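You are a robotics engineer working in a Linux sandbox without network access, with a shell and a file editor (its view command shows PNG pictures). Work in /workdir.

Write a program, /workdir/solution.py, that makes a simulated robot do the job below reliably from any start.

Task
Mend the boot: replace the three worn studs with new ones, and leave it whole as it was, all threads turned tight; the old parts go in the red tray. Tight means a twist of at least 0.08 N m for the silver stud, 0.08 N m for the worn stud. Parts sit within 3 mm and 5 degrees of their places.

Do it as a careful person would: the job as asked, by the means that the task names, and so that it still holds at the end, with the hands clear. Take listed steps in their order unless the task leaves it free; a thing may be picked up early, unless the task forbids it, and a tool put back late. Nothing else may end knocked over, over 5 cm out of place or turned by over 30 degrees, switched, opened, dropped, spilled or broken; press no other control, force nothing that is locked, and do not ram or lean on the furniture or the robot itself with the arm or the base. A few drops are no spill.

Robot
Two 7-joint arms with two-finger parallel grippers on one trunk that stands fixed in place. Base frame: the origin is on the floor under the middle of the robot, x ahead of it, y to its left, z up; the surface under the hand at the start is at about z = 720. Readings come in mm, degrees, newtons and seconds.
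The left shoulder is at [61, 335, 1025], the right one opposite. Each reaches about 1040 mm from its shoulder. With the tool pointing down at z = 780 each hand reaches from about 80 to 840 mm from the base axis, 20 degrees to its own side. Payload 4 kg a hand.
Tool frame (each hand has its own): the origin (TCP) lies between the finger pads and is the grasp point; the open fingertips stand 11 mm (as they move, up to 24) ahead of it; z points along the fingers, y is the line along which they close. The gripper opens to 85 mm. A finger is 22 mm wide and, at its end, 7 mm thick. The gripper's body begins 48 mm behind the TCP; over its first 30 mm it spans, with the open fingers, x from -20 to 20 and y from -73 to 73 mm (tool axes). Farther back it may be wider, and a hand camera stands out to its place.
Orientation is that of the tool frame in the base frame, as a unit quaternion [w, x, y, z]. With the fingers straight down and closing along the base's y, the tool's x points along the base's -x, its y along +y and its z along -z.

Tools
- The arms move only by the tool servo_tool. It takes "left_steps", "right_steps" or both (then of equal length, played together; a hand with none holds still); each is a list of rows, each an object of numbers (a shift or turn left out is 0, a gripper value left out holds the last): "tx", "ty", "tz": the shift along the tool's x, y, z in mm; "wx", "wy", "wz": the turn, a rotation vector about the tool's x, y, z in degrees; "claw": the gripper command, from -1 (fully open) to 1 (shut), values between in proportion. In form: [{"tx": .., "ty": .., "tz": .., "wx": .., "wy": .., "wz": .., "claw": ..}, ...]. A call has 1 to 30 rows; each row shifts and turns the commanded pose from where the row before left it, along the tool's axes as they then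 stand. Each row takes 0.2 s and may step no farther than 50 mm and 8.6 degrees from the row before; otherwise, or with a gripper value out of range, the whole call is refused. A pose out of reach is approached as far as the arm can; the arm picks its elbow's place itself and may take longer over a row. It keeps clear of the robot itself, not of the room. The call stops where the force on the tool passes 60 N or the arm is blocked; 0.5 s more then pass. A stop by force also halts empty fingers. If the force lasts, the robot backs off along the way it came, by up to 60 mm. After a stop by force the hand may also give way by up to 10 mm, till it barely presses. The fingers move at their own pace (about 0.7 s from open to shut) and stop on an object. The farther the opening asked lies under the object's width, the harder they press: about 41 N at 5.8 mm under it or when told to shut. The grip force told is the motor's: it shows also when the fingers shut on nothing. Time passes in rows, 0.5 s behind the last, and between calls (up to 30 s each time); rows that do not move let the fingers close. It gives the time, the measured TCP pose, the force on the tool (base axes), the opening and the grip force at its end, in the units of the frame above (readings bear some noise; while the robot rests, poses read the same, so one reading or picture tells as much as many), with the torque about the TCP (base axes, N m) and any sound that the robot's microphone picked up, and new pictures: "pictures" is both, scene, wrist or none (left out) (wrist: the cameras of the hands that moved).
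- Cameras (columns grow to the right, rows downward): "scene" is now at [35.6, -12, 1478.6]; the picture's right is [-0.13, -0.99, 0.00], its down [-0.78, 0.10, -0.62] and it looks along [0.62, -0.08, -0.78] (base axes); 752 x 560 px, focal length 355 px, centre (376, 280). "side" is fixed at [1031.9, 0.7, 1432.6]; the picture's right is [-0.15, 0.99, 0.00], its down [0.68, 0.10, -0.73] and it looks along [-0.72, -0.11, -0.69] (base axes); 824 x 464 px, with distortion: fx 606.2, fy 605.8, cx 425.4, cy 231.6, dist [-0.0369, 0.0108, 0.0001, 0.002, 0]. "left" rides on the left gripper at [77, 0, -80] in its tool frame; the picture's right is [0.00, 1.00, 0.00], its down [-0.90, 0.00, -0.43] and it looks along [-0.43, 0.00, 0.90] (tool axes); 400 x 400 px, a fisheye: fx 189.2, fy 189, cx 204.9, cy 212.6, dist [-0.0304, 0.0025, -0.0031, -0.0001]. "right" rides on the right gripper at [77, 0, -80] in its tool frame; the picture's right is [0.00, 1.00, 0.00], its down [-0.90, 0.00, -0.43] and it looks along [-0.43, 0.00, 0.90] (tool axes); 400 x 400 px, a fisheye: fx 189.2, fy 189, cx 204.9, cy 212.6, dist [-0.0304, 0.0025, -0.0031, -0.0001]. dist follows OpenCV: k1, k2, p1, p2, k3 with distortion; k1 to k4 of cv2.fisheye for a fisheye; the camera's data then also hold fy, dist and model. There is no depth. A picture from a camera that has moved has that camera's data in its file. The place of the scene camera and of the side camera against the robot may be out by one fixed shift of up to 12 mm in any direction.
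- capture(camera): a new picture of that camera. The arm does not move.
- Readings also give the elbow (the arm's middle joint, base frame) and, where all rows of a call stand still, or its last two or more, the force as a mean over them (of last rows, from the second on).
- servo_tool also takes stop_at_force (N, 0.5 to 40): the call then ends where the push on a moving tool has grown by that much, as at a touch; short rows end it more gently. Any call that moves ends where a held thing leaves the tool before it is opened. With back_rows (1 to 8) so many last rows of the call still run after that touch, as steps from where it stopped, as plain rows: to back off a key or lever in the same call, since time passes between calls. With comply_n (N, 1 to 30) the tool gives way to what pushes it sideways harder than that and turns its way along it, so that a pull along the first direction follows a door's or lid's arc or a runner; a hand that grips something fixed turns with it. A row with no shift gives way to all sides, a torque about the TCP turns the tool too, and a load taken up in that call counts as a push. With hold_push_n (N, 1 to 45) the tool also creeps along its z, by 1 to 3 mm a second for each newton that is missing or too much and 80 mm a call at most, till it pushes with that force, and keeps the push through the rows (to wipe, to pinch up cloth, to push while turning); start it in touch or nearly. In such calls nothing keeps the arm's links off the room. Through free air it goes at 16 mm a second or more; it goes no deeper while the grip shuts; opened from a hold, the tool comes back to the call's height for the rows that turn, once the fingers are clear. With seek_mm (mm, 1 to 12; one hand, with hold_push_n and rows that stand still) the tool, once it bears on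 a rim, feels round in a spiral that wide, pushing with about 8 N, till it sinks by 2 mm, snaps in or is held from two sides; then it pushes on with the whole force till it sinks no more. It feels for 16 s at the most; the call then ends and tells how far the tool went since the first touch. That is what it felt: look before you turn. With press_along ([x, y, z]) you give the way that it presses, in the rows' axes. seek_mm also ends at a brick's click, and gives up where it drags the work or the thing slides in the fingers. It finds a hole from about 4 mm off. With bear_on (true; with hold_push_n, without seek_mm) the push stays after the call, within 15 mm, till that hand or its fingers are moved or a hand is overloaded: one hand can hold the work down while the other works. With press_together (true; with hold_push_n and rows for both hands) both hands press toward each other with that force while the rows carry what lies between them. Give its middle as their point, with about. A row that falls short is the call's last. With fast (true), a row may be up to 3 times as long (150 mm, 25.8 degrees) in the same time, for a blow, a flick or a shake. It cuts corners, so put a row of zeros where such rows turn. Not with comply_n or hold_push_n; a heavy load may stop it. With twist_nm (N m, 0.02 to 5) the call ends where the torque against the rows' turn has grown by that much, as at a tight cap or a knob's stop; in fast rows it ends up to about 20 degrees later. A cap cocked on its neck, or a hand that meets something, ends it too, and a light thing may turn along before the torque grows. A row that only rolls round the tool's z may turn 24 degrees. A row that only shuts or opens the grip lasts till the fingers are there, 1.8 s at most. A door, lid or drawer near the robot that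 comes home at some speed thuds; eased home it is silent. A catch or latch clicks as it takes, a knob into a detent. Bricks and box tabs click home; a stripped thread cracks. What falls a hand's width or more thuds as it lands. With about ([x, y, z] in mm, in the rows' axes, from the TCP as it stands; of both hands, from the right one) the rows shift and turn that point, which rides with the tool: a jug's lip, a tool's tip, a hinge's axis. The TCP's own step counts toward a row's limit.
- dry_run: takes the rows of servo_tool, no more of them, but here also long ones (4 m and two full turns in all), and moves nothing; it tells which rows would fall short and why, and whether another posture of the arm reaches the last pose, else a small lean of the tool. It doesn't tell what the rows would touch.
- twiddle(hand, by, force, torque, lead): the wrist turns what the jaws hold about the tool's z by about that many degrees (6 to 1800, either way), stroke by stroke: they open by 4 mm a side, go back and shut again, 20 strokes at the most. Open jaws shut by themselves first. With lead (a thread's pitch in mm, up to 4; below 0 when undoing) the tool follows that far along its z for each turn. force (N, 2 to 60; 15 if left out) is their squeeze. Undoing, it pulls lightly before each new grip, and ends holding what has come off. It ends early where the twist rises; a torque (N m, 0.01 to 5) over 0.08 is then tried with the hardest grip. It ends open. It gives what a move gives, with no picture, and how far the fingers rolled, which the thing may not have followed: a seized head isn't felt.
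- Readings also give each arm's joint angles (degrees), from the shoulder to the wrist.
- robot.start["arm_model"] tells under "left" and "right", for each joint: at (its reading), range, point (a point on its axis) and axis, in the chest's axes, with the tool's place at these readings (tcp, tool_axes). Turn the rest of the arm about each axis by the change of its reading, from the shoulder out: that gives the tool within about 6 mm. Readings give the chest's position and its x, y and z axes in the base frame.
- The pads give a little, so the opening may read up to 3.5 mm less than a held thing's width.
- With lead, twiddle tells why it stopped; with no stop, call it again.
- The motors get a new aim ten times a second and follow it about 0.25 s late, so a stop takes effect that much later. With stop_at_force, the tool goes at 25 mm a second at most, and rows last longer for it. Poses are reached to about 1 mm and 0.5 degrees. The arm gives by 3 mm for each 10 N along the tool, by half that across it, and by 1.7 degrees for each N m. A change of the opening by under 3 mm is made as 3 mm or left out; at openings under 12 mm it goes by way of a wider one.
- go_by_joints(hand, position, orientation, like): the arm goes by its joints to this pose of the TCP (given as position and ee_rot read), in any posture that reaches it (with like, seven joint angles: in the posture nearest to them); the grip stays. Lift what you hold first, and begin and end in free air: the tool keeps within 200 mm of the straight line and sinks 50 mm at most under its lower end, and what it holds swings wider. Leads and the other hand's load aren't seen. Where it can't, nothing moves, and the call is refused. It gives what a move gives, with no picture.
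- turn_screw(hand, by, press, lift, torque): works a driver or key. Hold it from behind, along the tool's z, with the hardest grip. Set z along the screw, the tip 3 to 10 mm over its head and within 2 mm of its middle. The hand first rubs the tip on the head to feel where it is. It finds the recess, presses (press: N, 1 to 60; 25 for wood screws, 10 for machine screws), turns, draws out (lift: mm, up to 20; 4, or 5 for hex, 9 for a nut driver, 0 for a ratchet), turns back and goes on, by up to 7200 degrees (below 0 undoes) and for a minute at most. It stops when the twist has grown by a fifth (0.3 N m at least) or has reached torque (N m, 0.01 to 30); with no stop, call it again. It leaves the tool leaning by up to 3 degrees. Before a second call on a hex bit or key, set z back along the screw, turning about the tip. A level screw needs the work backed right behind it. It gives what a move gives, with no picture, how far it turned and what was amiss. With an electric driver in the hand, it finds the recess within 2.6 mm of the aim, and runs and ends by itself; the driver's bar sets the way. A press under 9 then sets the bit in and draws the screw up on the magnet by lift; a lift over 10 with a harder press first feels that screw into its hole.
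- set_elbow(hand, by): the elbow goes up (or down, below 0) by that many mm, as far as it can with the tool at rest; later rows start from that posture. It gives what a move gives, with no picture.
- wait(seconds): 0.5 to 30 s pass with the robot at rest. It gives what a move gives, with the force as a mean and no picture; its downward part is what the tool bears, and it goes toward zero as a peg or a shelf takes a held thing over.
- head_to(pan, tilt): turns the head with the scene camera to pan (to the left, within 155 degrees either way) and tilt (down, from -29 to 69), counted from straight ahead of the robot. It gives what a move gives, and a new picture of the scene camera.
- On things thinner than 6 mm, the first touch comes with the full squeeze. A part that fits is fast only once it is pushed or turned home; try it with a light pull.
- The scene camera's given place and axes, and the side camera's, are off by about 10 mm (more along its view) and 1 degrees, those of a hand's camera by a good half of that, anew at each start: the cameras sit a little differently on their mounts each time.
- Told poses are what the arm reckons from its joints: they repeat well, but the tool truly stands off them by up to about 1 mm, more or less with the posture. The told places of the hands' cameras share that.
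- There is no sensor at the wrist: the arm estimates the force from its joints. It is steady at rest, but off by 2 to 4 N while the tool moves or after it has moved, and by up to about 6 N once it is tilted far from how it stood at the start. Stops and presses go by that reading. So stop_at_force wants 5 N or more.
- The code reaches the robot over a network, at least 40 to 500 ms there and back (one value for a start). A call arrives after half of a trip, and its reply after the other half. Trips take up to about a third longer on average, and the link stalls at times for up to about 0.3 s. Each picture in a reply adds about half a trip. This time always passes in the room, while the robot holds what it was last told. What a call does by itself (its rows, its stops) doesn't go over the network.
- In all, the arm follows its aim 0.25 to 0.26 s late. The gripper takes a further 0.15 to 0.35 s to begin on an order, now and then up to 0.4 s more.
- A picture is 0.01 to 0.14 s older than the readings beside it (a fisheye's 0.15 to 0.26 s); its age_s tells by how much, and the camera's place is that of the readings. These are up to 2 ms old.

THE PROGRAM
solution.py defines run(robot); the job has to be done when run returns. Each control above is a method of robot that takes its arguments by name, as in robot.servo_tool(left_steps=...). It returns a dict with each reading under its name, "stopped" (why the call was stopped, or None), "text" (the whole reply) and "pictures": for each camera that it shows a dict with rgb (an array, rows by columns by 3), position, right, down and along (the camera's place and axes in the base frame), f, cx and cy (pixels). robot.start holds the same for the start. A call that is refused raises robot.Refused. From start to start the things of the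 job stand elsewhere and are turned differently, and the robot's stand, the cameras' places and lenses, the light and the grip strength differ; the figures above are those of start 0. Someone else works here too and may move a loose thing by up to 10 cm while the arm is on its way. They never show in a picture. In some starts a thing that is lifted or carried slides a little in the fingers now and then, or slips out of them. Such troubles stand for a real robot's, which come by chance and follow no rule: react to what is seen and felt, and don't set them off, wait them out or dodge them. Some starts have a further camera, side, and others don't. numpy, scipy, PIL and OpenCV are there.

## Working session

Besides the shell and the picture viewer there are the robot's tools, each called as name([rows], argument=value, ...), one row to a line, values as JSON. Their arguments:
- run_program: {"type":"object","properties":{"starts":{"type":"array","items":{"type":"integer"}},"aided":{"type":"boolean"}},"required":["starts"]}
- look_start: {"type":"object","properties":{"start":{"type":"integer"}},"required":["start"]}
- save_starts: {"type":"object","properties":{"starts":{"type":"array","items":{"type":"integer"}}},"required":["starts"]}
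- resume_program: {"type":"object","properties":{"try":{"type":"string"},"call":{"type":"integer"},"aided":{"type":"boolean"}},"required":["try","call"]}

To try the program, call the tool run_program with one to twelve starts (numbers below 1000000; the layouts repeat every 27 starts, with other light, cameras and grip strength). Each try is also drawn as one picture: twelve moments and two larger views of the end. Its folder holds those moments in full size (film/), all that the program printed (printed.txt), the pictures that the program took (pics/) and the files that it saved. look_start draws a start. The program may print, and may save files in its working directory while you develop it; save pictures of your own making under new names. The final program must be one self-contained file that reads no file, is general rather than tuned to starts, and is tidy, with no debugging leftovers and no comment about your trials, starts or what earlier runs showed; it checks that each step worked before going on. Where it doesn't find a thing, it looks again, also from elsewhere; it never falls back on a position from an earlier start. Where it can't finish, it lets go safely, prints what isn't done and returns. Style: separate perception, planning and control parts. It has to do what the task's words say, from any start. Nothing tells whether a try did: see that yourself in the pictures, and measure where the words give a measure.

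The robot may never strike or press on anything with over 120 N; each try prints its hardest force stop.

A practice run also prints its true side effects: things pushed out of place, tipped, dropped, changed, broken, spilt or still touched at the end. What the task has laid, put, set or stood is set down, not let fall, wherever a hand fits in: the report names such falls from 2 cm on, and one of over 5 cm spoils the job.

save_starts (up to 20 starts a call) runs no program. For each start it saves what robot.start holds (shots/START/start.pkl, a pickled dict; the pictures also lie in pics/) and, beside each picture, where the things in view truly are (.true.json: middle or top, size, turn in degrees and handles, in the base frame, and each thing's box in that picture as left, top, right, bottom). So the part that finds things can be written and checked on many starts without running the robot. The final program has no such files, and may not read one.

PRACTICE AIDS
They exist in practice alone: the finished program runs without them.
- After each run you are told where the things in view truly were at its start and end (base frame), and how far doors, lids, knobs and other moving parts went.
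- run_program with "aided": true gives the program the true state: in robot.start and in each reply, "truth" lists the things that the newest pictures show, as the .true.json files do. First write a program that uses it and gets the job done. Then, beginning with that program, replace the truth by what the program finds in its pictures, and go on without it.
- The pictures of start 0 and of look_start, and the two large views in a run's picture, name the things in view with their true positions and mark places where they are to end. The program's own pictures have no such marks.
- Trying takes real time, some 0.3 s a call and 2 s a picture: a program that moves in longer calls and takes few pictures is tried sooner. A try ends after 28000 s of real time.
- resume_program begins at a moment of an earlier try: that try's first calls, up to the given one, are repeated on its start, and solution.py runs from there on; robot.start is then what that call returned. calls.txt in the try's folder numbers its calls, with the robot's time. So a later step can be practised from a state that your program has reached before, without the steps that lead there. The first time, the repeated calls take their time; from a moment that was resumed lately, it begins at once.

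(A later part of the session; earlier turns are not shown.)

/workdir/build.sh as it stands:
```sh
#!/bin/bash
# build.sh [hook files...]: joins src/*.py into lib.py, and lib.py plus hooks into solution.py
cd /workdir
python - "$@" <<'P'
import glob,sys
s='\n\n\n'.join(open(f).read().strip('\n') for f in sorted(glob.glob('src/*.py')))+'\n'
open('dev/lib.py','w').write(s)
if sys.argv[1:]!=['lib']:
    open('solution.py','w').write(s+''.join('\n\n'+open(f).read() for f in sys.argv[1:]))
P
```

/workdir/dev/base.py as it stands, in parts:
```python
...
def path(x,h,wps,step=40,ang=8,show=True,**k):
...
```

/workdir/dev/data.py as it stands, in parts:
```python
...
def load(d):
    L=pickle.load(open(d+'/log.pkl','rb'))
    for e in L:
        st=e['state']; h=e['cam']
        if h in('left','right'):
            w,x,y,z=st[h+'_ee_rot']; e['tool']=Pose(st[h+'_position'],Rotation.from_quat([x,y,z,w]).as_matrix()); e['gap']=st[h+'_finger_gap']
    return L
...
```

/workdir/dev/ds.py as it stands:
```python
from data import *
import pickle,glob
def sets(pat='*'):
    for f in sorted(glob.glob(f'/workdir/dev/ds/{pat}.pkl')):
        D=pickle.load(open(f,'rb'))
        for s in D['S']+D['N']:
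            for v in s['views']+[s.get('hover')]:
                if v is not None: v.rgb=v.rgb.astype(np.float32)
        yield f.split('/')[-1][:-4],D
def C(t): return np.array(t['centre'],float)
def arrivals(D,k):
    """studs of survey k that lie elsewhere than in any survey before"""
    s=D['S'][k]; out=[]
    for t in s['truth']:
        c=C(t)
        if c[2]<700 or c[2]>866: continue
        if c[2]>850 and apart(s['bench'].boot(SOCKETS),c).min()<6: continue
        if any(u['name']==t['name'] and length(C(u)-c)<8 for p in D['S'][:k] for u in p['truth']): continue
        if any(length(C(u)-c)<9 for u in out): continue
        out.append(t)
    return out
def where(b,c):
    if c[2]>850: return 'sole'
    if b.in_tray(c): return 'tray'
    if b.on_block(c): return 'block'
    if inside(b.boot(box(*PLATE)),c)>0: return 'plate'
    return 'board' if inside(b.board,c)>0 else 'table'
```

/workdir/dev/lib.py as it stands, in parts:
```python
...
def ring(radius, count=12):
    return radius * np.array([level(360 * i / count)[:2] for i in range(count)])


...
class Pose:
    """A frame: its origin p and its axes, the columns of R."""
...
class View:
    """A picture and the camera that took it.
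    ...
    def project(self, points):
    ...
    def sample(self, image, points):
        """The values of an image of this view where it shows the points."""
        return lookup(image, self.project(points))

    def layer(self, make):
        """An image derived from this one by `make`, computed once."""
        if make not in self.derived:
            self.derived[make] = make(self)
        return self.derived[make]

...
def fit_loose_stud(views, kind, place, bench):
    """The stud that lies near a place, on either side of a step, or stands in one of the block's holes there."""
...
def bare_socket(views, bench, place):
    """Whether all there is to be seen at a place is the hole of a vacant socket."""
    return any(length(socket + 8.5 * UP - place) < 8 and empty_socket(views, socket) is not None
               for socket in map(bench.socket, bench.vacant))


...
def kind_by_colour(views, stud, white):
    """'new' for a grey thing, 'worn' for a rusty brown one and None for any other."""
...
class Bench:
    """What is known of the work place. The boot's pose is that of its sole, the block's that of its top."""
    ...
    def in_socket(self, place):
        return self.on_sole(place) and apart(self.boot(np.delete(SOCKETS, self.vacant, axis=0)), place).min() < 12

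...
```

```bash
cd /workdir && cat src/48_rig.py src/50_job.py
```

```text
# ======================================================================================================
# Control: both arms, and taking the hand's camera where something is to be seen
# ======================================================================================================

BOOT_MATCH = 0.5                    # the least score of the sole's match
SURE, SURE_ON_SOLE = 0.8, 1.4       # the least scores of a stud's fit to near pictures


class Rig:
    """The robot at the bench. It works with one arm at a time and keeps `bench` up to date."""

    def __init__(self, robot):
        self.robot = robot
        self.arms = [Arm(robot, 'right'), Arm(robot, 'left')]
        self.arm, self.bench = self.arms[0], None
        self.views, self.white = [], None           # the pictures of the last survey, and how they show white
        self.outset, self.first_views = None, []    # the bench as it was expected, and as it was first seen
        self.attempt = 0                            # a repeated attempt looks from other places

    # ---- the arms

    def park(self, arm):
        if not arm.parked:
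            arm.rise((self.bench.table if self.bench else TABLE_ABOUT) + 260)
            place = at_height(arm.linkage.shoulder + (390, math.copysign(185, arm.linkage.shoulder[1]), 0), 1020)
            arm.swing_to(Pose(place, pointing(arm.linkage.outward(place))))
            arm.parked = True

    def nearest_arm(self, *places):
        """The arm in use if it reaches the places upright, else the one that comes nearest to that."""
        if self.arm.mount is not None and self.arm.linkage.strain(places) < REACH - 5:
            return self.arm
        return min(self.arms, key=lambda arm: arm.linkage.strain(places) - 15 * (arm is self.arm))

    def use(self, arm):
        """Makes this the working arm, with the other out of its way and its camera measured."""
        for other in self.arms:
            if other is not arm:
                self.park(other)
        self.arm = arm
        if arm.mount is None and self.views:
            self.measure_camera([self.look_from(pose_over_boot(arm.linkage, self.bench))])

    def go(self, pose, gap=None, without=None):
        self.arm.travel(Room(self.bench, without), pose, gap)

    def hover(self, pose, height, gap=None, without=None):
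        self.go(self.arm.linkage.column(pose, pose.p[2] + height)[-1], gap, without)

    # ---- taking pictures

    def look_from(self, pose, gap=None):
        self.go(pose, gap)
        return self.arm.look()

    def look_round(self, target, rolls, **how):
        """Near pictures of a place from several sides, starting with the side the wrist is turned to."""
        arm = self.arm
        rolls = np.sort(rolls)[::-1 if arm.joints[6] > 0 else 1] + (0, 35, -35)[self.attempt % 3]
        gap = None if arm.holding else 36
        poses = poses_round(arm.linkage, Room(self.bench, target), target, gap or arm.gap, rolls, **how)
        if not poses:
            raise Trouble('there is no way to look at a place from near by')
        return [self.look_from(pose, gap) for pose in poses]

    def first_looks(self):
        """Pictures that may show the boot: from the head, turned this way and that, then from the hands."""
        yield View(self.robot.start['pictures']['scene'])
        for pan in (0, -35, 35):
            yield View(self.robot.head_to(pan=pan, tilt=50)['pictures']['scene'])
        for arm, aside in itertools.product(self.arms, (450, 150)):
            self.use(arm)
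            spot = np.array([550, math.copysign(aside, arm.linkage.shoulder[1]), 1150])
            arm.move(arm.linkage.glide(arm.aim, pose_to_view(arm.linkage, spot)))
            yield arm.look()

    # ---- the bench as a whole

    def find_bench(self):
        """Finds the boot, and with it about where the rest stands."""
        self.views = self.first_views = []
        for arm in self.arms:
            arm.mount = None
            self.park(arm)
        for view in self.first_looks():
            score, boot = search_boot(view, TABLE_ABOUT + SOLE_TOP)
            if score > BOOT_MATCH:
                self.bench = Bench.about(boot)
                self.use(self.nearest_arm(self.bench.block.p))
                score, boot = search_boot(self.look_from(pose_over_boot(self.arm.linkage, self.bench)), boot.p[2])
                if score > BOOT_MATCH:
                    self.bench, self.outset = Bench.about(boot), Bench.about(boot)
                    return
                self.park(self.arm)
        raise Trouble('the boot is not to be seen')

    def measure_camera(self, far_views):
        """Finds the error of the working hand's camera from the block's holes; returns all pictures used."""
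        arm, bench = self.arm, self.bench
        views = far_views + self.look_round(bench.block.p, (-120, -40, 40, 120), nearest=85)
        bench.block, mount = fit_block(views, bench.block)
        if not self.views:
            rise = self.feel_block(views) - bench.block.p[2]
            bench.table, bench.boot = bench.table + rise, bench.boot.shifted(rise * UP)
            bench.block, mount = fit_block(views, bench.block.shifted(rise * UP))
        arm.mount, arm.white = mount, sole_white(far_views, bench.boot)
        return views

    def feel_block(self, views):
        """The height of the block's top, found by touching a bare part of it with the fingertips."""
        arm = self.arm
        things = [place for strength, place in spot_studs(views, self.bench, 'new') if strength > 0.15]
        pose, opening = plan_touch(arm.linkage, self.bench, things, arm.joints[6])
        self.go(pose.shifted(30 * UP), opening)
        touch_down(arm, pose, early=14, late=20)
        height = lowest_tip(arm.pose, arm.gap) - 0.2
        arm.rise(arm.pose.p[2] + 35)
        return height

    def survey(self):
        """Looks over the whole board, and notes where the boot, the block and the tray are."""
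        arm, bench = self.arm, self.bench
        far_views = [self.look_from(pose_over_boot(arm.linkage, self.outset), None if arm.holding else FULLY_OPEN)]
        shift = 45 * level(135 * self.attempt) * (self.attempt % 3 == 2)
        far_views += [self.look_from(pose) for pose in survey_poses(arm.linkage, self.outset, shift)]
        views = self.measure_camera(far_views) if arm.mount is None else far_views
        score, boot = search_boot(views[0], bench.boot.p[2])
        if score < BOOT_MATCH:
            raise Trouble('the boot is not to be seen')
        bench.boot = boot
        bench.block = fit_block(views, bench.block, arm.mount)[0]
        bench.tray = find_tray(far_views, bench) or bench.tray
        self.views, self.first_views, self.white = views, self.first_views or far_views, arm.white

    def candidates(self, kind):
        """The loose studs of this kind that the last survey may show: (weight, stud)."""
        earlier = [] if self.first_views[0] is self.views[0] else self.first_views
        return find_studs(self.views, self.bench, kind, self.white, earlier)

    # ---- single things

    def examine(self, kind, place):
        """The loose stud at a place, seen from near by."""
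        bench = self.bench
        views = self.look_round(place, (-55, 55) if bench.on_block(place) else (-100, 0, 100),
                                offsets=SLANTED if bench.into_plate(place) > -BY_THE_STAND else STEEP)
        if bench.on_block(place):
            bench.block = fit_block(views, bench.block, self.arm.mount)[0]
        stud = fit_loose_stud(views, kind, place, bench)
        bench.forget(place)
        if (stud.score < SURE or kind_by_colour(views, stud, self.arm.white) != kind
                or bench.in_socket(stud.middle) or bare_socket(views, bench, stud.middle)):
            raise Trouble(f'the {kind} stud is not where it was seen')
        bench.loose.append(stud)
        return stud

    def still_there(self, stud):
        """The stud as the hand sees it from where it hovers."""
        now = StudFit([self.arm.look()], stud.kind, stud.middle, self.bench).follow(stud)
        if now.score < 0.55 * stud.score or apart(now.middle, stud.middle) > 3.5:
            raise Trouble('the stud is no longer where it was')
        return now

    def look_in_tray(self):
        """Notes anew where the tray stands, and returns the places of what lies in it."""
        bench = self.bench
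        if bench.tray is None:
            raise Trouble('the red tray is not to be seen')
        view, = self.look_round(bench.tray.p + TRAY_RIM * UP, (0,), nearest=85, offsets=((85, 0), (110, 0)))
        tray = find_tray([view], bench)
        taken = tray and tray_contents(view, tray)
        if taken is None:
            raise Trouble('the tray is no longer where it was')
        bench.tray = tray
        bench.loose = [stud for stud in bench.loose if not bench.in_tray(stud.middle)]
        bench.loose += [Stud('worn', place) for place in taken]
        return taken

    def check_tray(self):
        if tray_contents(self.arm.look(), self.bench.tray) is None:
            raise Trouble('the tray is no longer where it was')

    def inspect_socket(self, index):
        """Looks at a socket from near by and notes its place. Returns the stud in it, or None if it is empty."""
        bench = self.bench
        place = bench.socket(index)
        views = self.look_round(place + 5 * UP, (-60, 60), nearest=55)
        stud, foot = None, empty_socket(views, place)
        if foot is None:
            stud = fit_seated_stud(views, 'worn', place, bench, 4.5)
            foot = stud.pose.p
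            if stud.score < SURE_ON_SOLE or kind_by_colour(views, stud, self.arm.white) == 'new':
                stud, foot = fit_seated_stud(views, 'new', place, bench, 1.5), place
                if stud.score < SURE:
                    raise Trouble('it is not clear what is in the socket')
        bench.boot = bench.boot.shifted(at_height(foot - place, 0))
        return stud
# ======================================================================================================
# The job
# ======================================================================================================

BROWN = 0.12        # the least brownness of a worn stud in the sole
PATIENCE = 9        # the most setbacks in one chore


class Job:
    """The steps of the job, what is left of it, and what to do after a setback."""

    def __init__(self, robot):
        self.rig = Rig(robot)
        self.sockets = {}           # for each socket with a worn stud at first: 'worn', 'open', 'started' or 'done'
        self.strays = 0             # how many worn studs are neither in the boot nor in the tray
        self.standing = None        # where a new stud stands in the block
        self.candidates = []        # the loose new studs that the last survey may show
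        self.tried = []             # the places of the studs that were gone for
        self.failed_grasps = []

    @property
    def arm(self):
        return self.rig.arm

    @property
    def bench(self):
        return self.rig.bench

    # ---- loose studs

    def take_stock(self):
        self.rig.survey()
        self.candidates = self.rig.candidates('new')
        self.bench.loose = [stud for weight, stud in self.candidates[:WORN_STUDS + 1]
                            if weight > 0.08 and stud.score > SURE]

    def next_of(self, candidates, kind):
        """Takes the likeliest stud off a list and returns its place; each vain try there counts against it."""
        if not candidates:
            raise Trouble(f'no loose {kind} stud is to be seen')
        weights = [weight * 0.4 ** sum(apart(stud.middle, place) < 12 for place in self.tried)
                   for weight, stud in candidates]
        self.tried.append(candidates.pop(np.argmax(weights))[1].middle)
        return self.tried[-1]

    def gripped(self, stud):
        """Notes how a stud sits in the fingers that have just shut on it."""
        held = self.arm.pose.inverse() * stud.pose
        self.arm.load = Stud.at(stud.kind, held.shifted((0, -held(SHAPES[stud.kind].middle)[1], 0)))
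        self.bench.forget(stud.middle)
        self.candidates = [pair for pair in self.candidates if apart(pair[1].middle, stud.middle) > 15]

    def pick(self, stud, bound_for):
        """Grips a loose stud, with the arm that has the best grasp and can take it where it is bound."""
        rig, bench = self.rig, self.bench
        arms = [arm for arm in rig.arms if arm is self.arm or arm.linkage.strain([bound_for]) < REACH + 50]
        planners = [plan_pick] + [plan_reaching_in] * (bench.into_plate(stud.middle) > -BY_THE_STAND)
        plans = [(plan[0] + 2 * (arm is not self.arm), arm, *plan[1:]) for arm in arms for planner in planners
                 if (plan := planner(arm.linkage, bench, stud, self.failed_grasps))]
        if not plans:
            raise Trouble('there is no room to grip the stud')
        _, arm, pose, opening, way = min(plans, key=lambda plan: plan[0])
        rig.use(arm)
        self.failed_grasps.append(pose)
        rig.go(way[0], opening, stud.middle)
        with gone_in(arm, way):
            rig.still_there(stud)
            descend(arm, pose)
            take(arm, least=11)
            self.gripped(stud)
            if bench.on_sole(stud.middle):
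                check_loose(arm)
        check_held(arm)
        self.failed_grasps.pop()

    def lay_on_block(self):
        """Lays the held stud on the block; returns its place there."""
        arm, held, bench = self.arm, self.arm.load, self.bench
        raiser = min(self.rig.arms, key=lambda arm: arm.linkage.strain([bench.block.p]))
        pose = plan_laying(arm.linkage, raiser.linkage, bench, held.pose)
        self.rig.hover(pose, 25)
        touch_down(arm, pose)
        check_held(arm)
        place = arm.pose(held.middle)
        let_go(arm, RAISE_OPENING)
        return place

    def raise_stud(self, stud):
        """Takes a stud that lies flat on the block and stands it in a hole; returns its place there."""
        rig, arm, ground = self.rig, self.arm, self.bench.block.p[2]
        rig.go(raising_grasp(stud.pose, ground).shifted(25 * UP), RAISE_OPENING, stud.middle)
        stud = rig.still_there(stud)
        rise = skim_down(arm, raising_grasp(stud.pose, ground))
        take(arm)
        self.gripped(Stud.at('new', resting('new', stud.middle, azimuth(-arm.pose.z), 90, ground + rise)))
        arm.rise(arm.pose.p[2] + 30)
        check_held(arm)
        pose, hole = plan_standing(arm.linkage, self.bench, arm.load.pose, azimuth(arm.pose.z))
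        rig.go(pose.shifted(20 * UP))
        stand_in_hole(arm, pose)
        return hole + 6 * UP

    def stand_new_stud(self):
        """Brings a new stud to stand in the block."""
        rig, bench = self.rig, self.bench
        place = self.lay_on_block() if self.arm.load else self.next_of(self.candidates, 'new')
        for _ in range(6):
            rig.use(rig.nearest_arm(place, bench.block.p))
            stud = rig.examine('new', place)
            if bench.in_hole(stud):
                self.standing = stud.middle
                return
            raisers = [arm for arm in rig.arms if can_raise(arm.linkage, bench, stud)]
            if raisers:
                rig.use(min(raisers, key=lambda arm: arm.linkage.strain([place])))
                place = self.raise_stud(stud)
            else:
                self.pick(stud, bench.block.p)
                place = self.lay_on_block()
        raise Trouble('the new stud will not stand in the block')

    def put_in_tray(self):
        rig, arm = self.rig, self.arm
        pose, opening = plan_drop(arm.linkage, self.bench, arm.load.pose, rig.look_in_tray())
        rig.hover(pose, 40)
        rig.check_tray()
        arm.move([pose.shifted(30 * UP), None])
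        touch_down(arm, pose)
        check_held(arm)
        rig.check_tray()
        let_go(arm, opening)
        self.strays -= 1

    def count_strays(self):
        taken_out = sum(state != 'worn' for state in self.sockets.values())
        self.strays = max(taken_out - len(self.rig.look_in_tray()), 0)

    def clear_stray(self):
        """Takes a worn stud that is in the hand, or has got away, to the tray."""
        rig, bench = self.rig, self.bench
        if not self.arm.load:
            self.count_strays()
            if not self.strays:
                return
            place = self.next_of([pair for pair in rig.candidates('worn') if not bench.in_tray(pair[1].middle)], 'worn')
            rig.use(rig.nearest_arm(place, bench.tray.p))
            self.pick(rig.examine('worn', place), bench.tray.p)
        self.put_in_tray()

    # ---- the sockets

    def note(self, index, state):
        """Notes a socket's new state; whatever is in a socket does not count as a loose stud."""
        self.sockets[index] = state
        self.bench.vacant = [index for index, state in self.sockets.items() if state == 'open']
        self.candidates = [pair for pair in self.candidates if not self.bench.in_socket(pair[1].middle)]

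    def reach_stud(self, turning, stud, way):
        """Brings the open fingers round the stud in a socket; returns their facing."""
        facing = turning.first(stud.heading + 90, way)
        self.rig.hover(turning.grip(facing), 30, turning.OPENING, turning.foot)
        descend(self.arm, turning.grip(facing))
        return facing

    def remove_worn(self, index, turning, stud):
        unscrew(self.arm, turning, self.reach_stud(turning, stud, 1))
        self.arm.load = turning.stud_at_mouth('worn')
        self.note(index, 'open')
        self.strays += 1
        self.put_in_tray()

    def bring_new(self, index, turning):
        """Takes the stud that stands in the block and starts it in a socket; returns the fingers' facing."""
        rig, arm, grip_height = self.rig, self.arm, 1.5
        place, self.standing = self.standing, None
        stud = rig.examine('new', place)
        if not self.bench.in_hole(stud):
            raise Trouble('the new stud no longer stands in the block')
        pose, opening = plan_lifting(arm.linkage, self.bench, stud, turning, grip_height)
        rig.go(pose.shifted(30 * UP), opening, stud.middle)
        descend(arm, pose)
        take(arm, most=FLATS + 1)
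        self.gripped(stud)
        self.note(index, 'started')
        rig.hover(turning.grip(turning.high), 40)
        rig.go(turning.grip(turning.high, grip_height + PIN_LENGTH + SLIDE + 4), without=turning.foot)
        return start_thread(arm, turning, grip_height)

    def resume_new(self, turning, stud):
        """Sees to it that the new stud left in a socket sits in the thread; returns the fingers' facing."""
        arm = self.arm
        facing = self.reach_stud(turning, stud, -1)
        take(arm)
        if not comes_free(arm, turning, facing):
            return facing
        arm.load = turning.stud_at_mouth('new')
        self.rig.go(turning.grip(turning.high, SLIDE + 6), without=turning.foot)
        return start_thread(arm, turning, 2.5 - PIN_LENGTH)

    def advance(self, index):
        """Takes the work on a socket one step on, going by what is seen there."""
        rig, bench, state = self.rig, self.bench, self.sockets[index]
        if self.arm.load or self.standing is None and state != 'started':
            self.stand_new_stud()
        places = [bench.socket(index) + 10 * UP, bench.block.p]
        if state == 'worn' and bench.tray:
            places.append(bench.tray.p)
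        rig.use(rig.nearest_arm(*places))
        stud = rig.inspect_socket(index)
        turning = plan_turning(self.arm.linkage, bench, bench.socket(index))
        if stud and stud.kind == 'worn':
            self.remove_worn(index, turning, stud)
        elif stud and state == 'worn':
            raise Trouble('it is not clear what is in the socket')
        elif not stud and (state == 'worn' or self.standing is None):
            self.strays += state == 'worn'
            self.note(index, 'open')
            raise Trouble('a stud has left its socket')
        else:
            facing = self.resume_new(turning, stud) if stud else self.bring_new(index, turning)
            self.arm.load = None
            tighten(self.arm, turning, facing)
            self.arm.rise(self.arm.pose.p[2] + 35)
            self.note(index, 'done')

    # ---- the whole

    def begin(self):
        """Finds the things, and the sockets with worn studs, the nearest first."""
        self.rig.find_bench()
        self.take_stock()
        worn = np.argsort(brownness(self.rig.views, self.bench.boot, self.rig.white))[-WORN_STUDS:].tolist()
        worn.sort(key=lambda index: self.arm.linkage.strain([self.bench.socket(index)]))
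        self.sockets = dict.fromkeys(worn, 'worn')

    def review(self):
        """Looks the finished work over, and notes what is amiss."""
        self.take_stock()
        for index in np.flatnonzero(brownness(self.rig.views, self.bench.boot, self.rig.white) > BROWN).tolist():
            self.note(index, 'worn')
        self.count_strays()

    def chores(self):
        """What is left to do: 'begin', 'stray', or sockets by their index. What is in the hand comes first."""
        if not self.sockets:
            return ['begin']
        sockets = [index for index, state in self.sockets.items() if state != 'done']
        if self.arm.load:
            return ['stray'] if self.arm.load.kind == 'worn' else sockets
        return ['stray'] * bool(self.strays) + sockets

    def recover(self, chore):
        """Gets the hand clear after a setback and looks again; with a stud in it, only every other time."""
        self.arm.back_off()
        if not self.arm.load:
            self.rig.park(self.arm)
        if chore not in ('begin', 'review') and not (self.arm.load and self.rig.attempt % 2):
            self.take_stock()

    def work(self):
        """Does chore after chore, and turns to another one where setbacks pile up."""
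        steps = {'begin': self.begin, 'review': self.review, 'stray': self.clear_stray}
        setbacks, upset, reviewed = Counter(), False, False
        while self.chores() or not reviewed:
            chore = min(self.chores() or ['review'], key=lambda chore: setbacks[chore] // 3)
            if setbacks[chore] >= PATIENCE:
                break
            self.rig.attempt = setbacks[chore]
            try:
                if upset:
                    upset = False
                    self.recover(chore)
                    continue
                steps.get(chore, functools.partial(self.advance, chore))()
                reviewed = chore == 'review'
            except Exception as trouble:
                print(f'Setback: {trouble}.')
                setbacks[chore] += 1
                upset = True

    def end(self):
        """Sets down what the hand still holds, takes both arms out of the way and tells what is not done."""
        try:
            if not self.arm.parked:
                self.arm.back_off()
            if self.arm.load:
                self.lay_on_block()
        except Exception as trouble:
            print(f'The last stud could not be set down: {trouble}.')
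        for arm in self.rig.arms:
            self.rig.park(arm)
        if not self.sockets:
            print('Not done: the things were not found, so no stud is changed.')
        for index, state in self.sockets.items():
            if state != 'done':
                print(f'Not done: socket {index + 1} has no tight new stud.')
        if self.strays:
            print(f'Not done: worn studs missing from the tray: {self.strays}.')


def run(robot):
    job = Job(robot)
    job.work()
    job.end()
```

```bash
cd /workdir && ls runs | tail -20; for s in 2 4 15 6 25; do echo == $s; ls runs/032_start$s 2>/dev/null; tail -5 runs/032_start$s/printed.txt 2>/dev/null; tail -3 runs/032_start$s/calls.txt 2>/dev/null; done; cat dev/hook_foot.py; free -g; df -h /workdir | tail -1
```

```text
029_start22
029_start34
029_start49
029_start61
029_start7
029_start76
030_start169
031_start7
032_start0
032_start15
032_start19
032_start2
032_start22
032_start25
032_start3
032_start34
032_start4
032_start49
032_start6
032_start7
== 2
pics
printed.txt
solution.py
new [-38. -62.] t91 rank[0] v3 e1.2 t88 s1.5 OK r
== 4
pics
printed.txt
solution.py
== 15
pics
printed.txt
solution.py
== 6
pics
printed.txt
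solution.py
hook: Trouble('the stud is no longer where it was')
new [-74. -67.] t111 rank[0] v3 e1.1 t111 s1.5 OK r
== 25
calls.txt
film
film.png
pics
printed.txt
solution.py
new [ 60. -66.] t35 rank[0] v3 e0.8 t33 s1.5 OK r
121 288.3 s capture
122 292.5 s servo_tool
123 302.0 s capture
# ---- dev only (aided): lays a stud by or under the boot, then sees whether it is found and fetched
import random, copy
class _Over(BaseException): pass
REC = []
def _pack(v):
    d = dict(v.__dict__); d['rgb'] = v.rgb.astype(np.uint8); d['derived'] = {}
    return {k: (('P', x.p, x.R) if isinstance(x, Pose) else x) for k, x in d.items()}
def _pb(b): return dict(table=b.table, boot=(b.boot.p, b.boot.R), block=(b.block.p, b.block.R), tray=b.tray and (b.tray.p, b.tray.R), vacant=list(b.vacant))
def _true(kind, near, last=12):
    T = [t for e in SPY.log[-last:] for t in e['truth'] or [] if t['name'] == {'new': 'silver stud', 'worn': 'worn stud'}[kind] and t['centre'][2] < 800]
    return min(T[::-1], key=lambda t: apart(t['centre'], near) // 5, default=None)
_lr = Rig.look_round
def _look_round(s, *a, **k): v = _lr(s, *a, **k); s.last_views = v; return v
Rig.look_round = _look_round
_lk = Arm.look
def _look(s): s.last_view = _lk(s); return s.last_view
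Arm.look = _look
def _work(s):
    s.begin(); rig = s.rig; bench = s.bench
    r = random.Random(str(SPY.start['right_position'])); kind = 'worn' if r.random() < 0.4 else 'new'
    first = [_pack(v) for v in rig.first_views]
    for trial in range(5):
        try:
            if not s.arm.load:
                if kind == 'worn':
                    index = [i for i, st in s.sockets.items() if st == 'worn'][0]
                    rig.use(rig.nearest_arm(bench.socket(index) + 10 * UP, bench.block.p)); stud = rig.inspect_socket(index)
                    turning = plan_turning(s.arm.linkage, bench, bench.socket(index))
                    unscrew(s.arm, turning, s.reach_stud(turning, stud, 1)); s.arm.load = turning.stud_at_mouth('worn'); s.note(index, 'open')
                else:
                    place = s.next_of([p for p in s.candidates if bench.into_plate(p[1].middle) < -25], 'new')
                    rig.use(rig.nearest_arm(place, bench.block.p)); s.pick(rig.examine('new', place), bench.block.p)
            arm = s.arm; plan = None
            for _ in range(25):
                at = bench.boot((r.uniform(-110, 115), r.uniform(-68, -62) if r.random() < 0.5 else r.uniform(-44, -24))); at[2] = 740
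                if any(apart(at, rec['true']['centre']) < 45 for rec in REC if not rec.get('ok') and rec['true']): continue
                ground = bench.height_at(at)
                plan = plan_reaching_in(arm.linkage, bench, Stud.at(kind, resting(kind, at, r.uniform(0, 360), 91, ground)), [])
                if plan: break
            if plan:
                _, pose, opening, way = plan; rig.go(way[0]); arm.move(way[1:] + [None])
                goal = tool_with(at, arm.load.middle, pose.R)
                goal = goal.shifted((ground + r.choice((1.5, 2, 5)) - min(lowest_tip(goal, 30), (goal * arm.load.pose)(SHAPES[kind].edges[0])[:, 2].min())) * UP)
                arm.play(arm.line(goal.shifted(3 * UP), 4) + [goal], stop_at_force=10); arm.move([arm.gap + 10, None])
                arm.move([arm.aim.shifted(4 * UP), *way[::-1], None])
            else:
                at = bench.boot((r.uniform(-100, 105), -67)); at[2] = 740
                plan = plan_pick(arm.linkage, bench, Stud.at(kind, resting(kind, at, r.uniform(0, 360), 91, 729)), [])
                goal = tool_with(at, arm.load.middle, plan[1].R)
                rig.hover(goal, 25); touch_down(arm, goal); let_go(arm, arm.gap + 6)
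            s.rig.park(arm); s.take_stock()
            t = _true(kind, at); c = np.array(t['centre'], float)
            rec = dict(kind=kind, true=t, bench=_pb(bench), first=first, views=[_pack(v) for v in rig.views], white=rig.white, near=[], truth=[u for e in SPY.log[-9:] for u in e['truth'] or [] if 'stud' in u['name'] and 'centre' in u]); REC.append(rec)
            cands = [p for p in (s.candidates if kind == 'new' else rig.candidates('worn'))]
            rank = [i for i, p in enumerate(cands) if length(p[1].middle - c) < 12]
            line = f"{kind} {bench.boot.local(c).round()[:2]} t{t['tilt']} rank{rank[:1]}"
            place = cands[rank[0]][1].middle if rank else c
            for attempt in range(2):
                rig.attempt = attempt
                try:
                    rig.use(rig.nearest_arm(place, bench.block.p)); rig.last_views = []
                    try: stud = rig.examine(kind, place)
                    finally:
                        t = _true(kind, place, 3) or t
                        rec['near'].append(dict(views=[_pack(v) for v in rig.last_views], white=s.arm.white, true=t, place=place))
                    line += f" v{len(rig.last_views)} e{length(stud.middle - t['centre']):.1f} t{stud.tilt:.0f} s{stud.score:.1f}"
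                    try: s.pick(stud, bench.block.p)
                    finally: rec['near'][-1]['hover'] = _pack(s.arm.last_view)
                    rec['ok'] = True; line += f' OK {s.arm.side[0]}'; break
                except Trouble as e:
                    line += f' [{str(e)[:28]}]'; s.arm.back_off(); t2 = _true(kind, place, 1)
                    if t2: place = np.array(t2['centre'], float)
            rig.attempt = 0; s.failed_grasps = []; print(line)
        except Exception as e:
            print('hook:', repr(e)[:80]); s.arm.back_off()
    pickle.dump(REC, open('foot.pkl', 'wb')); s.sockets = {0: 'done'}; SPY.log.clear()
Job.work = _work
               total        used        free      shared  buff/cache   available
Mem:               3           0           3           0           0           3
Swap:              0           0           0
/dev/vda        252G   14G   68G  17% /
```

```bash
cd /workdir && cat runs/032_start25/calls.txt | tail -30; ls runs/032_start25/pics | tail; for s in 2 4 15 6; do ls -la --time-style=full-iso runs/032_start$s/pics | tail -2; done; cat dev/hook_log.py; cat dev/hook_trace.py
```

```text
94 223.7 s servo_tool
95 227.7 s servo_tool
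96 229.1 s servo_tool
97 233.2 s servo_tool
98 234.6 s servo_tool
99 237.7 s go_by_joints
100 242.7 s servo_tool
101 242.8 s capture
102 245.4 s servo_tool
103 245.6 s capture
104 247.7 s servo_tool
105 247.8 s capture
106 250.0 s servo_tool
107 250.1 s capture
108 252.7 s servo_tool
109 252.8 s capture
110 255.0 s servo_tool
111 255.1 s capture
112 257.3 s servo_tool
113 257.4 s capture
114 262.4 s servo_tool
115 262.5 s capture
116 265.1 s servo_tool
117 265.2 s capture
118 284.8 s servo_tool
119 284.9 s capture
120 288.2 s servo_tool
121 288.3 s capture
122 292.5 s servo_tool
123 302.0 s capture
140_right.json
140_right.png
142_right.json
142_right.png
145_right.json
145_right.png
147_right.json
147_right.png
149_right.json
149_right.png
-rw-r--r-- 1 agent agent    275 1970-01-01 00:00:00.000000000 +0000 149_right.json
-rw-r--r-- 1 agent agent 209794 1970-01-01 00:00:00.000000000 +0000 149_right.png
-rw-r--r-- 1 agent agent    274 1970-01-01 00:00:00.000000000 +0000 132_right.json
-rw-r--r-- 1 agent agent 218903 1970-01-01 00:00:00.000000000 +0000 132_right.png
-rw-r--r-- 1 agent agent    275 1970-01-01 00:00:00.000000000 +0000 126_right.json
-rw-r--r-- 1 agent agent 214027 1970-01-01 00:00:00.000000000 +0000 126_right.png
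-rw-r--r-- 1 agent agent    277 1970-01-01 00:00:00.000000000 +0000 122_right.json
-rw-r--r-- 1 agent agent 197010 1970-01-01 00:00:00.000000000 +0000 122_right.png
# ---- dev only: logging wrapper
import pickle, traceback, time
import builtins
_out = []
def note(*a): _out.append(' '.join(str(v) for v in a))
class Spy:
    def __init__(s, robot):
        s._r = robot; s.start = robot.start; s.Refused = robot.Refused; s.log = []; s.tag = ''; s.last = dict(robot.start); s.verbose = True
    def __getattr__(s, name):
        f = getattr(s._r, name)
        def call(**k):
            o = f(**k)
            s.last.update({a: b for a, b in o.items() if a not in ('pictures', 'truth', 'text')})
            for cam, pic in (o.get('pictures') or {}).items():
                s.log.append(dict(tag=s.tag, cam=cam, pic=pic, truth=o.get('truth'), state={a: b for a, b in s.last.items() if a.startswith(('left', 'right', 'time'))}))
            if s.verbose and name != 'capture':
                h = k.get('hand') or ('left' if 'left_steps' in k else 'right')
                note('  .', name[:5], h[0], len(k.get(h + '_steps', [])), {a: b for a, b in k.items() if 'steps' not in a and a != 'hand'} or '', 't', o.get('time_s'), o.get(h + '_position'), 'F', o.get(h + '_ft_force'), 'Mz', (o.get(h + '_moment') or [0] * 3)[2], 'g', o.get(h + '_finger_gap'), 'J', [round(v) for v in o.get(h + '_joint angles', [])], (o['stopped'] or '')[:110], o.get('sound') or '')
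            return o
        return call
    def save(s): pickle.dump(s.log, open('log.pkl', 'wb')); open('trace.txt', 'w').write('\n'.join(_out) + '\n')
def _traced(owner, name, show=None):
    f = getattr(owner, name) if owner else globals()[name]
    def g(*a, **k):
        if owner in (Job, Rig): note('>>', name, *[x for x in a[1:] if isinstance(x, (int, str))]); SPY.tag = name
        elif owner is None and not show: note(' >', name)
        try: r = f(*a, **k)
        except Trouble as t: note('!!', name, t); raise
        except Exception: note('!!', name, 'EXC', traceback.format_exc()[-700:]); raise
        if show: note('  =', name, show(r, *a))
        return r
    if owner: setattr(owner, name, g)
    else: globals()[name] = g
def _st(s, *a): return s and f'{s.kind} {s.middle.round(1)} h{wrap(s.heading):.0f} t{s.tilt:.0f} s{s.score:.2f}'
def _po(p): return f'{p.p.round(1)} f{swing_and_facing(p.R)[1]:.0f} lean{angle_between(p.z, -UP):.0f}'
for n in 'take_stock pick lay_on_block raise_stud stand_new_stud put_in_tray count_strays clear_stray reach_stud remove_worn bring_new resume_new advance begin review recover end'.split(): _traced(Job, n)
for n in 'find_bench measure_camera feel_block survey still_there look_in_tray check_tray inspect_socket'.split(): _traced(Rig, n)
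_traced(Rig, 'examine', _st)
for n in ('stand_in_hole', 'unscrew', 'start_thread', 'descend'): _traced(None, n)
_traced(None, 'tighten', lambda r, *a: r); _traced(None, 'seated', lambda r, *a: r); _traced(None, 'touch_down', lambda r, *a: round(r, 1))
_traced(StudFit, 'follow', _st); _traced(None, 'plan_turning', lambda r, *a: (r.lean, round(r.low), round(r.high)))
_traced(None, 'fit_loose_stud', _st); _traced(None, 'fit_seated_stud', _st)
_traced(None, 'find_studs', lambda r, *a: [f'{w:.2f} ' + (_st(s) if s.pose else str(s.middle.round())) for w, s in r[:5]]); _traced(None, 'plan_pick', lambda r, *a: r and (round(r[0], 1), _po(r[1]), round(r[2]))); _traced(None, 'plan_laying', lambda r, *a: _po(r))
_traced(None, 'plan_drop', lambda r, *a: _po(r[0])); _traced(None, 'plan_standing', lambda r, *a: _po(r[0])); _traced(None, 'find_tray', lambda r, *a: r and (r.p.round(1), round(r.yaw)))
_traced(None, 'tray_contents', lambda r, *a: r and np.round(r).tolist()); _traced(None, 'empty_socket', lambda r, v, p: r is not None and (r.round(1), (r - p).round(1)))
_traced(None, 'fit_block', lambda r, *a: (r[0].p.round(1), round(r[0].yaw, 1), r[1].round(1))); _traced(None, 'search_boot', lambda r, *a: (round(r[0], 2), r[1] and r[1].p.round(1)))
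_traced(None, 'plan_reaching_in', lambda r, *a: r and (round(r[0], 1), _po(r[1]), round(r[2])))
_traced(None, 'brownness', lambda r, *a: r.round(2))
_traced(None, 'comes_free', lambda r, *a: r)
def _inhand(arm, why):
    if not arm.holding or 'truth' not in SPY.start: return
    tag = SPY.tag; SPY.tag = 'held ' + why
    o = arm.robot.capture(camera=arm.side); SPY.tag = tag
    S = [t for t in o.get('truth') or [] if t['name'] in ('silver stud', 'worn stud')]
    t = min(S, key=lambda t: length(np.array(t['centre']) - arm.pose.p), default=None)
    note('  = held', why, t and (arm.pose.local(np.array(t['centre'])).round(1), t['tilt']), 'thought', arm.load and (arm.load.middle.round(1), round(angle_between(arm.pose.R @ arm.load.pose.z, UP))))
_g = Job.gripped
def _gr(s, stud): _g(s, stud); _inhand(s.arm, 'grip')
Job.gripped = _gr
_tr = Arm.travel
def _trav(s, *a, **k): _tr(s, *a, **k); _inhand(s, 'travel')
Arm.travel = _trav
_run = run
def run(robot):
    global SPY
    SPY = Spy(robot)
    try: _run(SPY)
    except Exception: t = traceback.format_exc(); note(t); print(t[-500:])
    finally: SPY.save()
```

```bash
cd /workdir && for s in 0 7 19 22 3 34 49; do echo == $s; cat runs/032_start$s/printed.txt; ls runs/032_start$s/pics | wc -l; done; for s in 2 4 15 6 25; do ls runs/032_start$s/pics | wc -l; done
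```

```text
== 0
new [ -9. -60.] t92 rank[0] v3 e2.2 t88 s1.3 OK r
new [ 95. -62.] t91 rank[0] v3 e1.6 t90 s1.4 OK r
new [-13. -63.] t91 rank[0] v3 e1.2 t91 s1.4 OK r
new [-86. -32.] t35 rank[0] v3 e3.6 t32 s2.0 [there is no room to grip the] v2 e2.7 t33 s1.9 [there is no room to grip the]
new [ -7. -66.] t35 rank[1] v3 e1.6 t32 s1.6 OK r
208
== 7
worn [-88. -84.] t180 rank[0] v3 e0.9 t180 s2.0 OK r
worn [ 11. -61.] t135 rank[0] v3 e2.8 t35 s1.7 OK r
worn [ 84. -34.] t180 rank[0] v3 e7.2 t0 s2.1 OK r
worn [-24. -40.] t180 rank[0] v3 e4.7 t33 s1.9 OK r
worn [-51. -68.] t180 rank[0] v3 e0.5 t180 s2.0 OK r
192
== 19
worn [  3. -85.] t180 rank[0] v3 e1.2 t180 s2.0 OK r
worn [ 63. -63.] t129 rank[0] v3 e2.7 t35 s1.8 OK r
worn [-100.  -33.] t180 rank[0] v3 e5.5 t33 s2.0 [the fingers met something on] v3 e6.0 t33 s2.0 [the fingers met something on]
worn [  2. -85.] t180 rank[1] v3 e1.8 t180 s2.0 OK r
worn [108. -72.] t91 rank[1] [the worn stud is not where i] [the worn stud is not where i]
202
== 22
new [-76. -40.] t35 rank[0] v2 e6.4 t180 s2.1 OK r
new [ 11. -64.] t82 rank[0] v3 e3.7 t0 s1.2 OK r
new [ -9. -65.] t114 rank[] v3 e7.0 t41 s1.1 OK r
hook: AttributeError("'NoneType' object has no attribute 'middle'")
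hook: Trouble('the new stud is not where it was seen')
142
== 3
hook: Trouble('the hand touched something too early')
new [ 13. -64.] t91 rank[1] v3 e1.6 t90 s1.3 [the stud slipped out of the ] v3 e1.6 t88 s1.3 OK r
new [ 41. -67.] t91 rank[0] v3 e1.8 t91 s1.4 OK r
new [ 35. -66.] t91 rank[0] v3 e1.3 t90 s1.4 OK r
new [-100.  -69.] t91 rank[0] v3 e1.4 t91 s1.5 [the fingers shut to 0 mm, wh] [the new stud is not where it]
172
== 34
hook: Trouble('the new stud is not where it was seen')
new [-67. -36.] t111 rank[0] v3 e4.2 t40 s1.7 OK r
new [-36. -60.] t97 rank[0] v3 e2.2 t94 s1.4 OK r
new [ 92. -30.] t91 rank[0] v3 e3.6 t0 s1.9 OK r
new [-76. -31.] t91 rank[0] v2 e7.5 t88 s2.0 [there is no room to grip the] v3 e5.3 t86 s2.1 [there is no room to grip the]
172
== 49
new [-24. -69.] t35 rank[0] v3 e0.7 t33 s1.6 OK r
new [-50. -34.] t35 rank[2] v3 e4.0 t31 s1.5 [there is no room to grip the] v3 e6.7 t35 s1.5 [there is no room to grip the]
new [ 82. -64.] t91 rank[0] v3 e0.7 t89 s1.6 OK r
new [ 22. -69.] t91 rank[0] v3 e1.3 t90 s1.7 OK r
new [ 60. -41.] t111 rank[0] v3 e4.3 t180 s1.9 OK r
210
96
66
62
76
102
```

```bash
cd /workdir && ./build.sh lib && cat > dev/foot_data.py <<'E'
import sys, pickle, glob, numpy as np
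sys.path.insert(0, '/workdir/dev')
import lib
from lib import *
def unpack(d):
    v = View.__new__(View)
    for k, x in d.items():
        setattr(v, k, Pose(x[1], x[2]) if isinstance(x, tuple) and len(x) == 3 and isinstance(x[0], str) else x)
    v.rgb = v.rgb.astype(np.float32); v.derived = {}
    return v
def bench_of(b):
    return Bench(b['table'], Pose(*b['boot']), Pose(*b['block']), b['tray'] and Pose(*b['tray']), [], b['vacant'])
def recs():
    for f in sorted(glob.glob('/workdir/runs/03[2-9]_start*/foot.pkl')):
        for i, r in enumerate(pickle.load(open(f, 'rb'))):
            yield f.split('/')[-2], i, r
E
cat > dev/t19.py <<'E'
from foot_data import *
for name, i, r in recs():
    if name == '032_start19' and i == 4:
        b = bench_of(r['bench'])
        tiles = []
        for n in r['near']:
            vs = [unpack(v) for v in n['views']]
            c = np.array(n['true']['centre'])
            st = fit_loose_stud(vs, r['kind'], n['place'], b)
            print(len(vs), n['place'], c, n['true']['tilt'], st.middle, st.tilt, st.score, kind_by_colour(vs, st, n['white']), b.in_socket(st.middle), bare_socket(vs, b, st.middle))
            for v in vs:
                px = v.project(c).round().astype(int)
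                im = np.pad(v.rgb, ((40,40),(40,40),(0,0)))[px[1]:px[1]+80, px[0]:px[0]+80]
                tiles.append(cv2.resize(im, None, fx=4, fy=4, interpolation=cv2.INTER_CUBIC))
                pts = st.middle + np.vstack([ring(radius) for radius in (2, 3.5, 5, 6)]) @ v.camera.R[:, :2].T
                print('   ', np.percentile(v.sample(v.layer(blueness), pts), 80) - n['white'], np.median(v.sample(v.layer(rustiness), pts)))
        cv2.imwrite('/workdir/m1.png', np.hstack(tiles).clip(0,255).astype(np.uint8)[..., ::-1])
E
cd dev && python t19.py
```

```text
3 [ 596.59536466 -221.94396039  737.83614943] [ 596. -223.  737.] 91 [ 596.36244192 -221.6518724   737.71465898] 92.63021034542598 1.569938881269006 None False False
    -0.42072284 0.11921233
    -0.40577367 0.11430381
    -0.23200041 0.11253697
3 [ 596. -223.  737.] [ 596. -223.  737.] 91 [ 596.38678315 -221.83925863  737.95490163] 92.94076838258464 1.5449585826553385 None False False
    -0.5440449 0.108515725
    -0.4205905 0.118355714
    -0.062339053 0.10733226
```

View /workdir/m1.png

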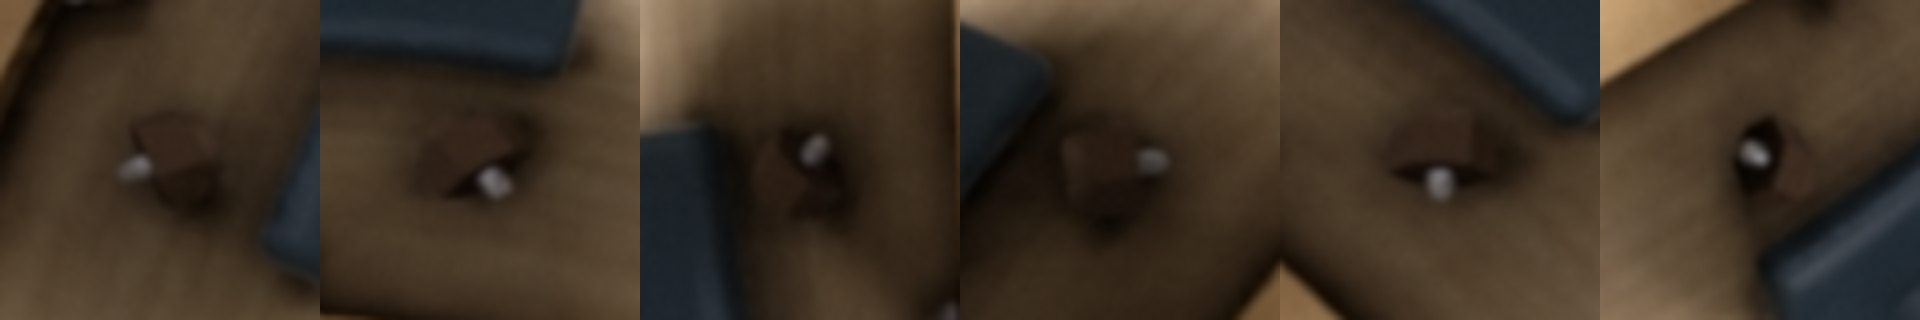

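```bash
cd /workdir && ls dev && cat dev/audit.py | head -60
```

```text
audit.py
base.py
cal0.py
cam.py
d16.py
d20.py
data.py
ds
ds.py
e1.py
e2.py
e3.py
e4.py
e5.py
e6.py
e7.py
ed.py
f0.txt
f1.txt
foot_data.py
frompics.py
hook_data.py
hook_data2.py
hook_data3.py
hook_drop.py
hook_foot.py
hook_log.py
hook_side.py
hook_trace.py
l0.txt
l1.txt
land.pkl
lib.py
mk_ds.py
mk_land.py
mk_tray.py
mont.py
names.py
pl.py
pm.py
rep.py
sole.pkl
sole_far.pkl
synth.py
t130.py
t130b.py
t159.py
t169.py
t169b.py
t19.py
t_boot0.py
t_cal.py
t_ch2.py
t_change.py
t_chroma.py
t_creep.py
t_ct.py
t_f22.py
t_find.py
t_foot.py
t_kind.py
t_kind2.py
t_land.py
t_left.py
t_low.py
t_miss.py
t_near.py
t_near2.py
t_new.py
t_pick.py
t_plate.py
t_rust.py
t_search.py
t_seat.py
t_seat2.py
t_side.py
t_sock.py
t_sock2.py
t_sole.py
t_sole2.py
t_sole3.py
t_sole4.py
t_sole5.py
t_sole6.py
t_sole7.py
t_stud.py
t_tray.py
t_tray2.py
t_tray3.py
tray.pkl
x_reach.py
from synth import *
import sys,lib
from multiprocessing import Pool
WORN=(0,3,4)
LK={'right':Linkage((61,-335,1025)),'left':Linkage((61,335,1025))}
def exact(link,p):
    s,t=link.within_reach(p).step_to(p); return length(s)<4 and length(t)<2.5
def one(n):
    base,S=layout(n); rng=np.random.default_rng(n); bad=Counter(); info=set()
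    for k in range(5):
        d=np.r_[(0,0) if k==0 else 7*level(45+90*k)[:2],0]; yaw=0 if k==0 else rng.uniform(-1.5,1.5)
        boot=Pose.flat(*(base.boot.p+d)[:2],852,base.boot.yaw+yaw)
        bench=Bench(720,boot,base.block.shifted(d*.6),base.tray)
        raiser=min(LK.values(),key=lambda l:l.strain([bench.block.p]))
        # laying, raising, standing
        holes=set()
        for layer in LK.values():
            if layer.strain([bench.block.p])>REACH+50: continue
            st=mk(bench,bench.block((0,0))[:2],0)
            held=Pose(st.middle+(FINGERTIP-7)*UP,pointing(0)).inverse()*st.pose
            try: p=plan_laying(layer,raiser,bench,held)
            except Trouble as t: bad['lay']+=1; continue
            lay=Stud.at('new',p*held)
            for dh in (-10,0,10):
                s=mk(bench,lay.middle[:2],azimuth(lay.pose.z)+dh)
                rs=[l for l in LK.values() if can_raise(l,bench,s)]
                if not rs: bad['raise']+=1; continue
                l=min(rs,key=lambda l:l.strain([s.middle]))
                g=raising_grasp(s.pose,741)
                if not exact(l,g.shifted(25*UP)): bad['raise-exact']+=1
                h=g.inverse()*resting('new',s.middle,azimuth(-g.z),90,741)
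                try: ps,hole=plan_standing(l,bench,h,azimuth(g.z)); holes.add(tuple(bench.block.local(hole)[:2].round()))
                except Trouble: bad['stand']+=1; continue
                if not exact(l,ps.shifted(20*UP)): bad['stand-exact']+=1
        for i in WORN:
            arms=set()
            for places in ([bench.socket(i)+10*UP,bench.block.p],[bench.socket(i)+10*UP,bench.block.p,bench.tray.p]):
                for cur in LK:
                    a=cur if LK[cur].strain(places)<REACH-5 else min(LK,key=lambda a:LK[a].strain(places)-15*(a==cur))
                    arms.add((a,len(places)))
            for a,np_ in arms:
                l=LK[a]
                try: t=plan_turning(l,bench,bench.socket(i))
                except Trouble: bad[f'turn{i}{a}']+=1; continue
                info.add(f'{i}{a[0]}{t.lean}')
                if np_==3:
                    taken=[]
                    for _ in range(3):
                        try: p,o=plan_drop(l,bench,t.stud_at_mouth('worn').pose,taken)
                        except Trouble: bad[f'drop{i}{a}']+=1; break
                        taken.append(p(t.stud_at_mouth('worn').middle))
                    if not poses_round(l,Room(bench,bench.tray.p),bench.tray.p+TRAY_RIM*UP,17,[0],nearest=85,aheads=(85,110)): bad['looktray']+=1
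                    continue
                for hole in bench.block(HOLES):
                    used=tuple(bench.block.local(hole)[:2].round()) in holes
                    for h in (0,20,40):
                        s=Stud.at('new',Pose.flat(*hole,h))
                        try:
                            p,o=plan_lifting(l,bench,s,t,1.5)
                            if not exact(l,p.shifted(30*UP)): bad[f'lift-exact{i}{a[0]}'+'U'*used]+=1
```

```bash
cd /workdir && cat dev/t_kind2.py; cat dev/ed.py; ls dev/ds | head -5; ls dev/ds | wc -l
```

```text
"""rust and blue values of true studs, in near and survey views"""
from ds import *
from collections import defaultdict
R=defaultdict(list)
def vals(views,c,white):
    bl=[];ru=[]
    for view in views:
        points = c + np.vstack([ring(radius) for radius in (2, 3.5, 5, 6)]) @ view.camera.R[:, :2].T
        lit = view.sample(view.layer(not_black), points) > 0.5
        bl.append(np.percentile(view.sample(view.layer(blueness), points[lit] if lit.sum() > 10 else points), 80))
        ru.append(np.median(view.sample(view.layer(rustiness),points)))
    return max(bl)-white,np.mean(ru)
for name,D in sets('02*'):
    for n in D['N']:
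        b=D['S'][n['survey']]['bench']; c=C(n['truth'])
        R['near',n['kind'],where(b,c)].append(vals(n['views'],c,D['white']))
    for s in D['S'][::2]:
        b=s['bench']
        for t in s['truth']:
            c=C(t)
            V=sorted([v for v in s['views'] if past_boot(v,b.boot,c+at_height(ring(10,6),0)).all()],key=lambda v:v.pixel_size(c))[:3]
            if V and 700<c[2]<866: R['far',t['name'][:4],where(b,c)].append(vals(V,c,D['white']))
        for v in s['views']: v.derived={}
for k in sorted(R):
    a=np.array(R[k]); print(k,len(a),'blue',np.percentile(a[:,0],[0,5,50,95,100]).round(2),'rust',np.percentile(a[:,1],[0,5,50,95,100]).round(3))
def sub(f,a,b,n=1):
    f='/workdir/src/'+f if not f.startswith('/') else f
    s=open(f).read(); assert s.count(a)>=1,(f,a); assert n==0 or s.count(a)==1,('many',f,a); open(f,'w').write(s.replace(a,b))
def between(f,a,b,new):
    f='/workdir/src/'+f if not f.startswith('/') else f
    s=open(f).read(); i=s.index(a); j=s.index(b,i) if b else len(s); open(f,'w').write(s[:i]+new+s[j:])
020_start11.pkl
020_start12.pkl
020_start13.pkl
020_start14.pkl
020_start17.pkl
34
```

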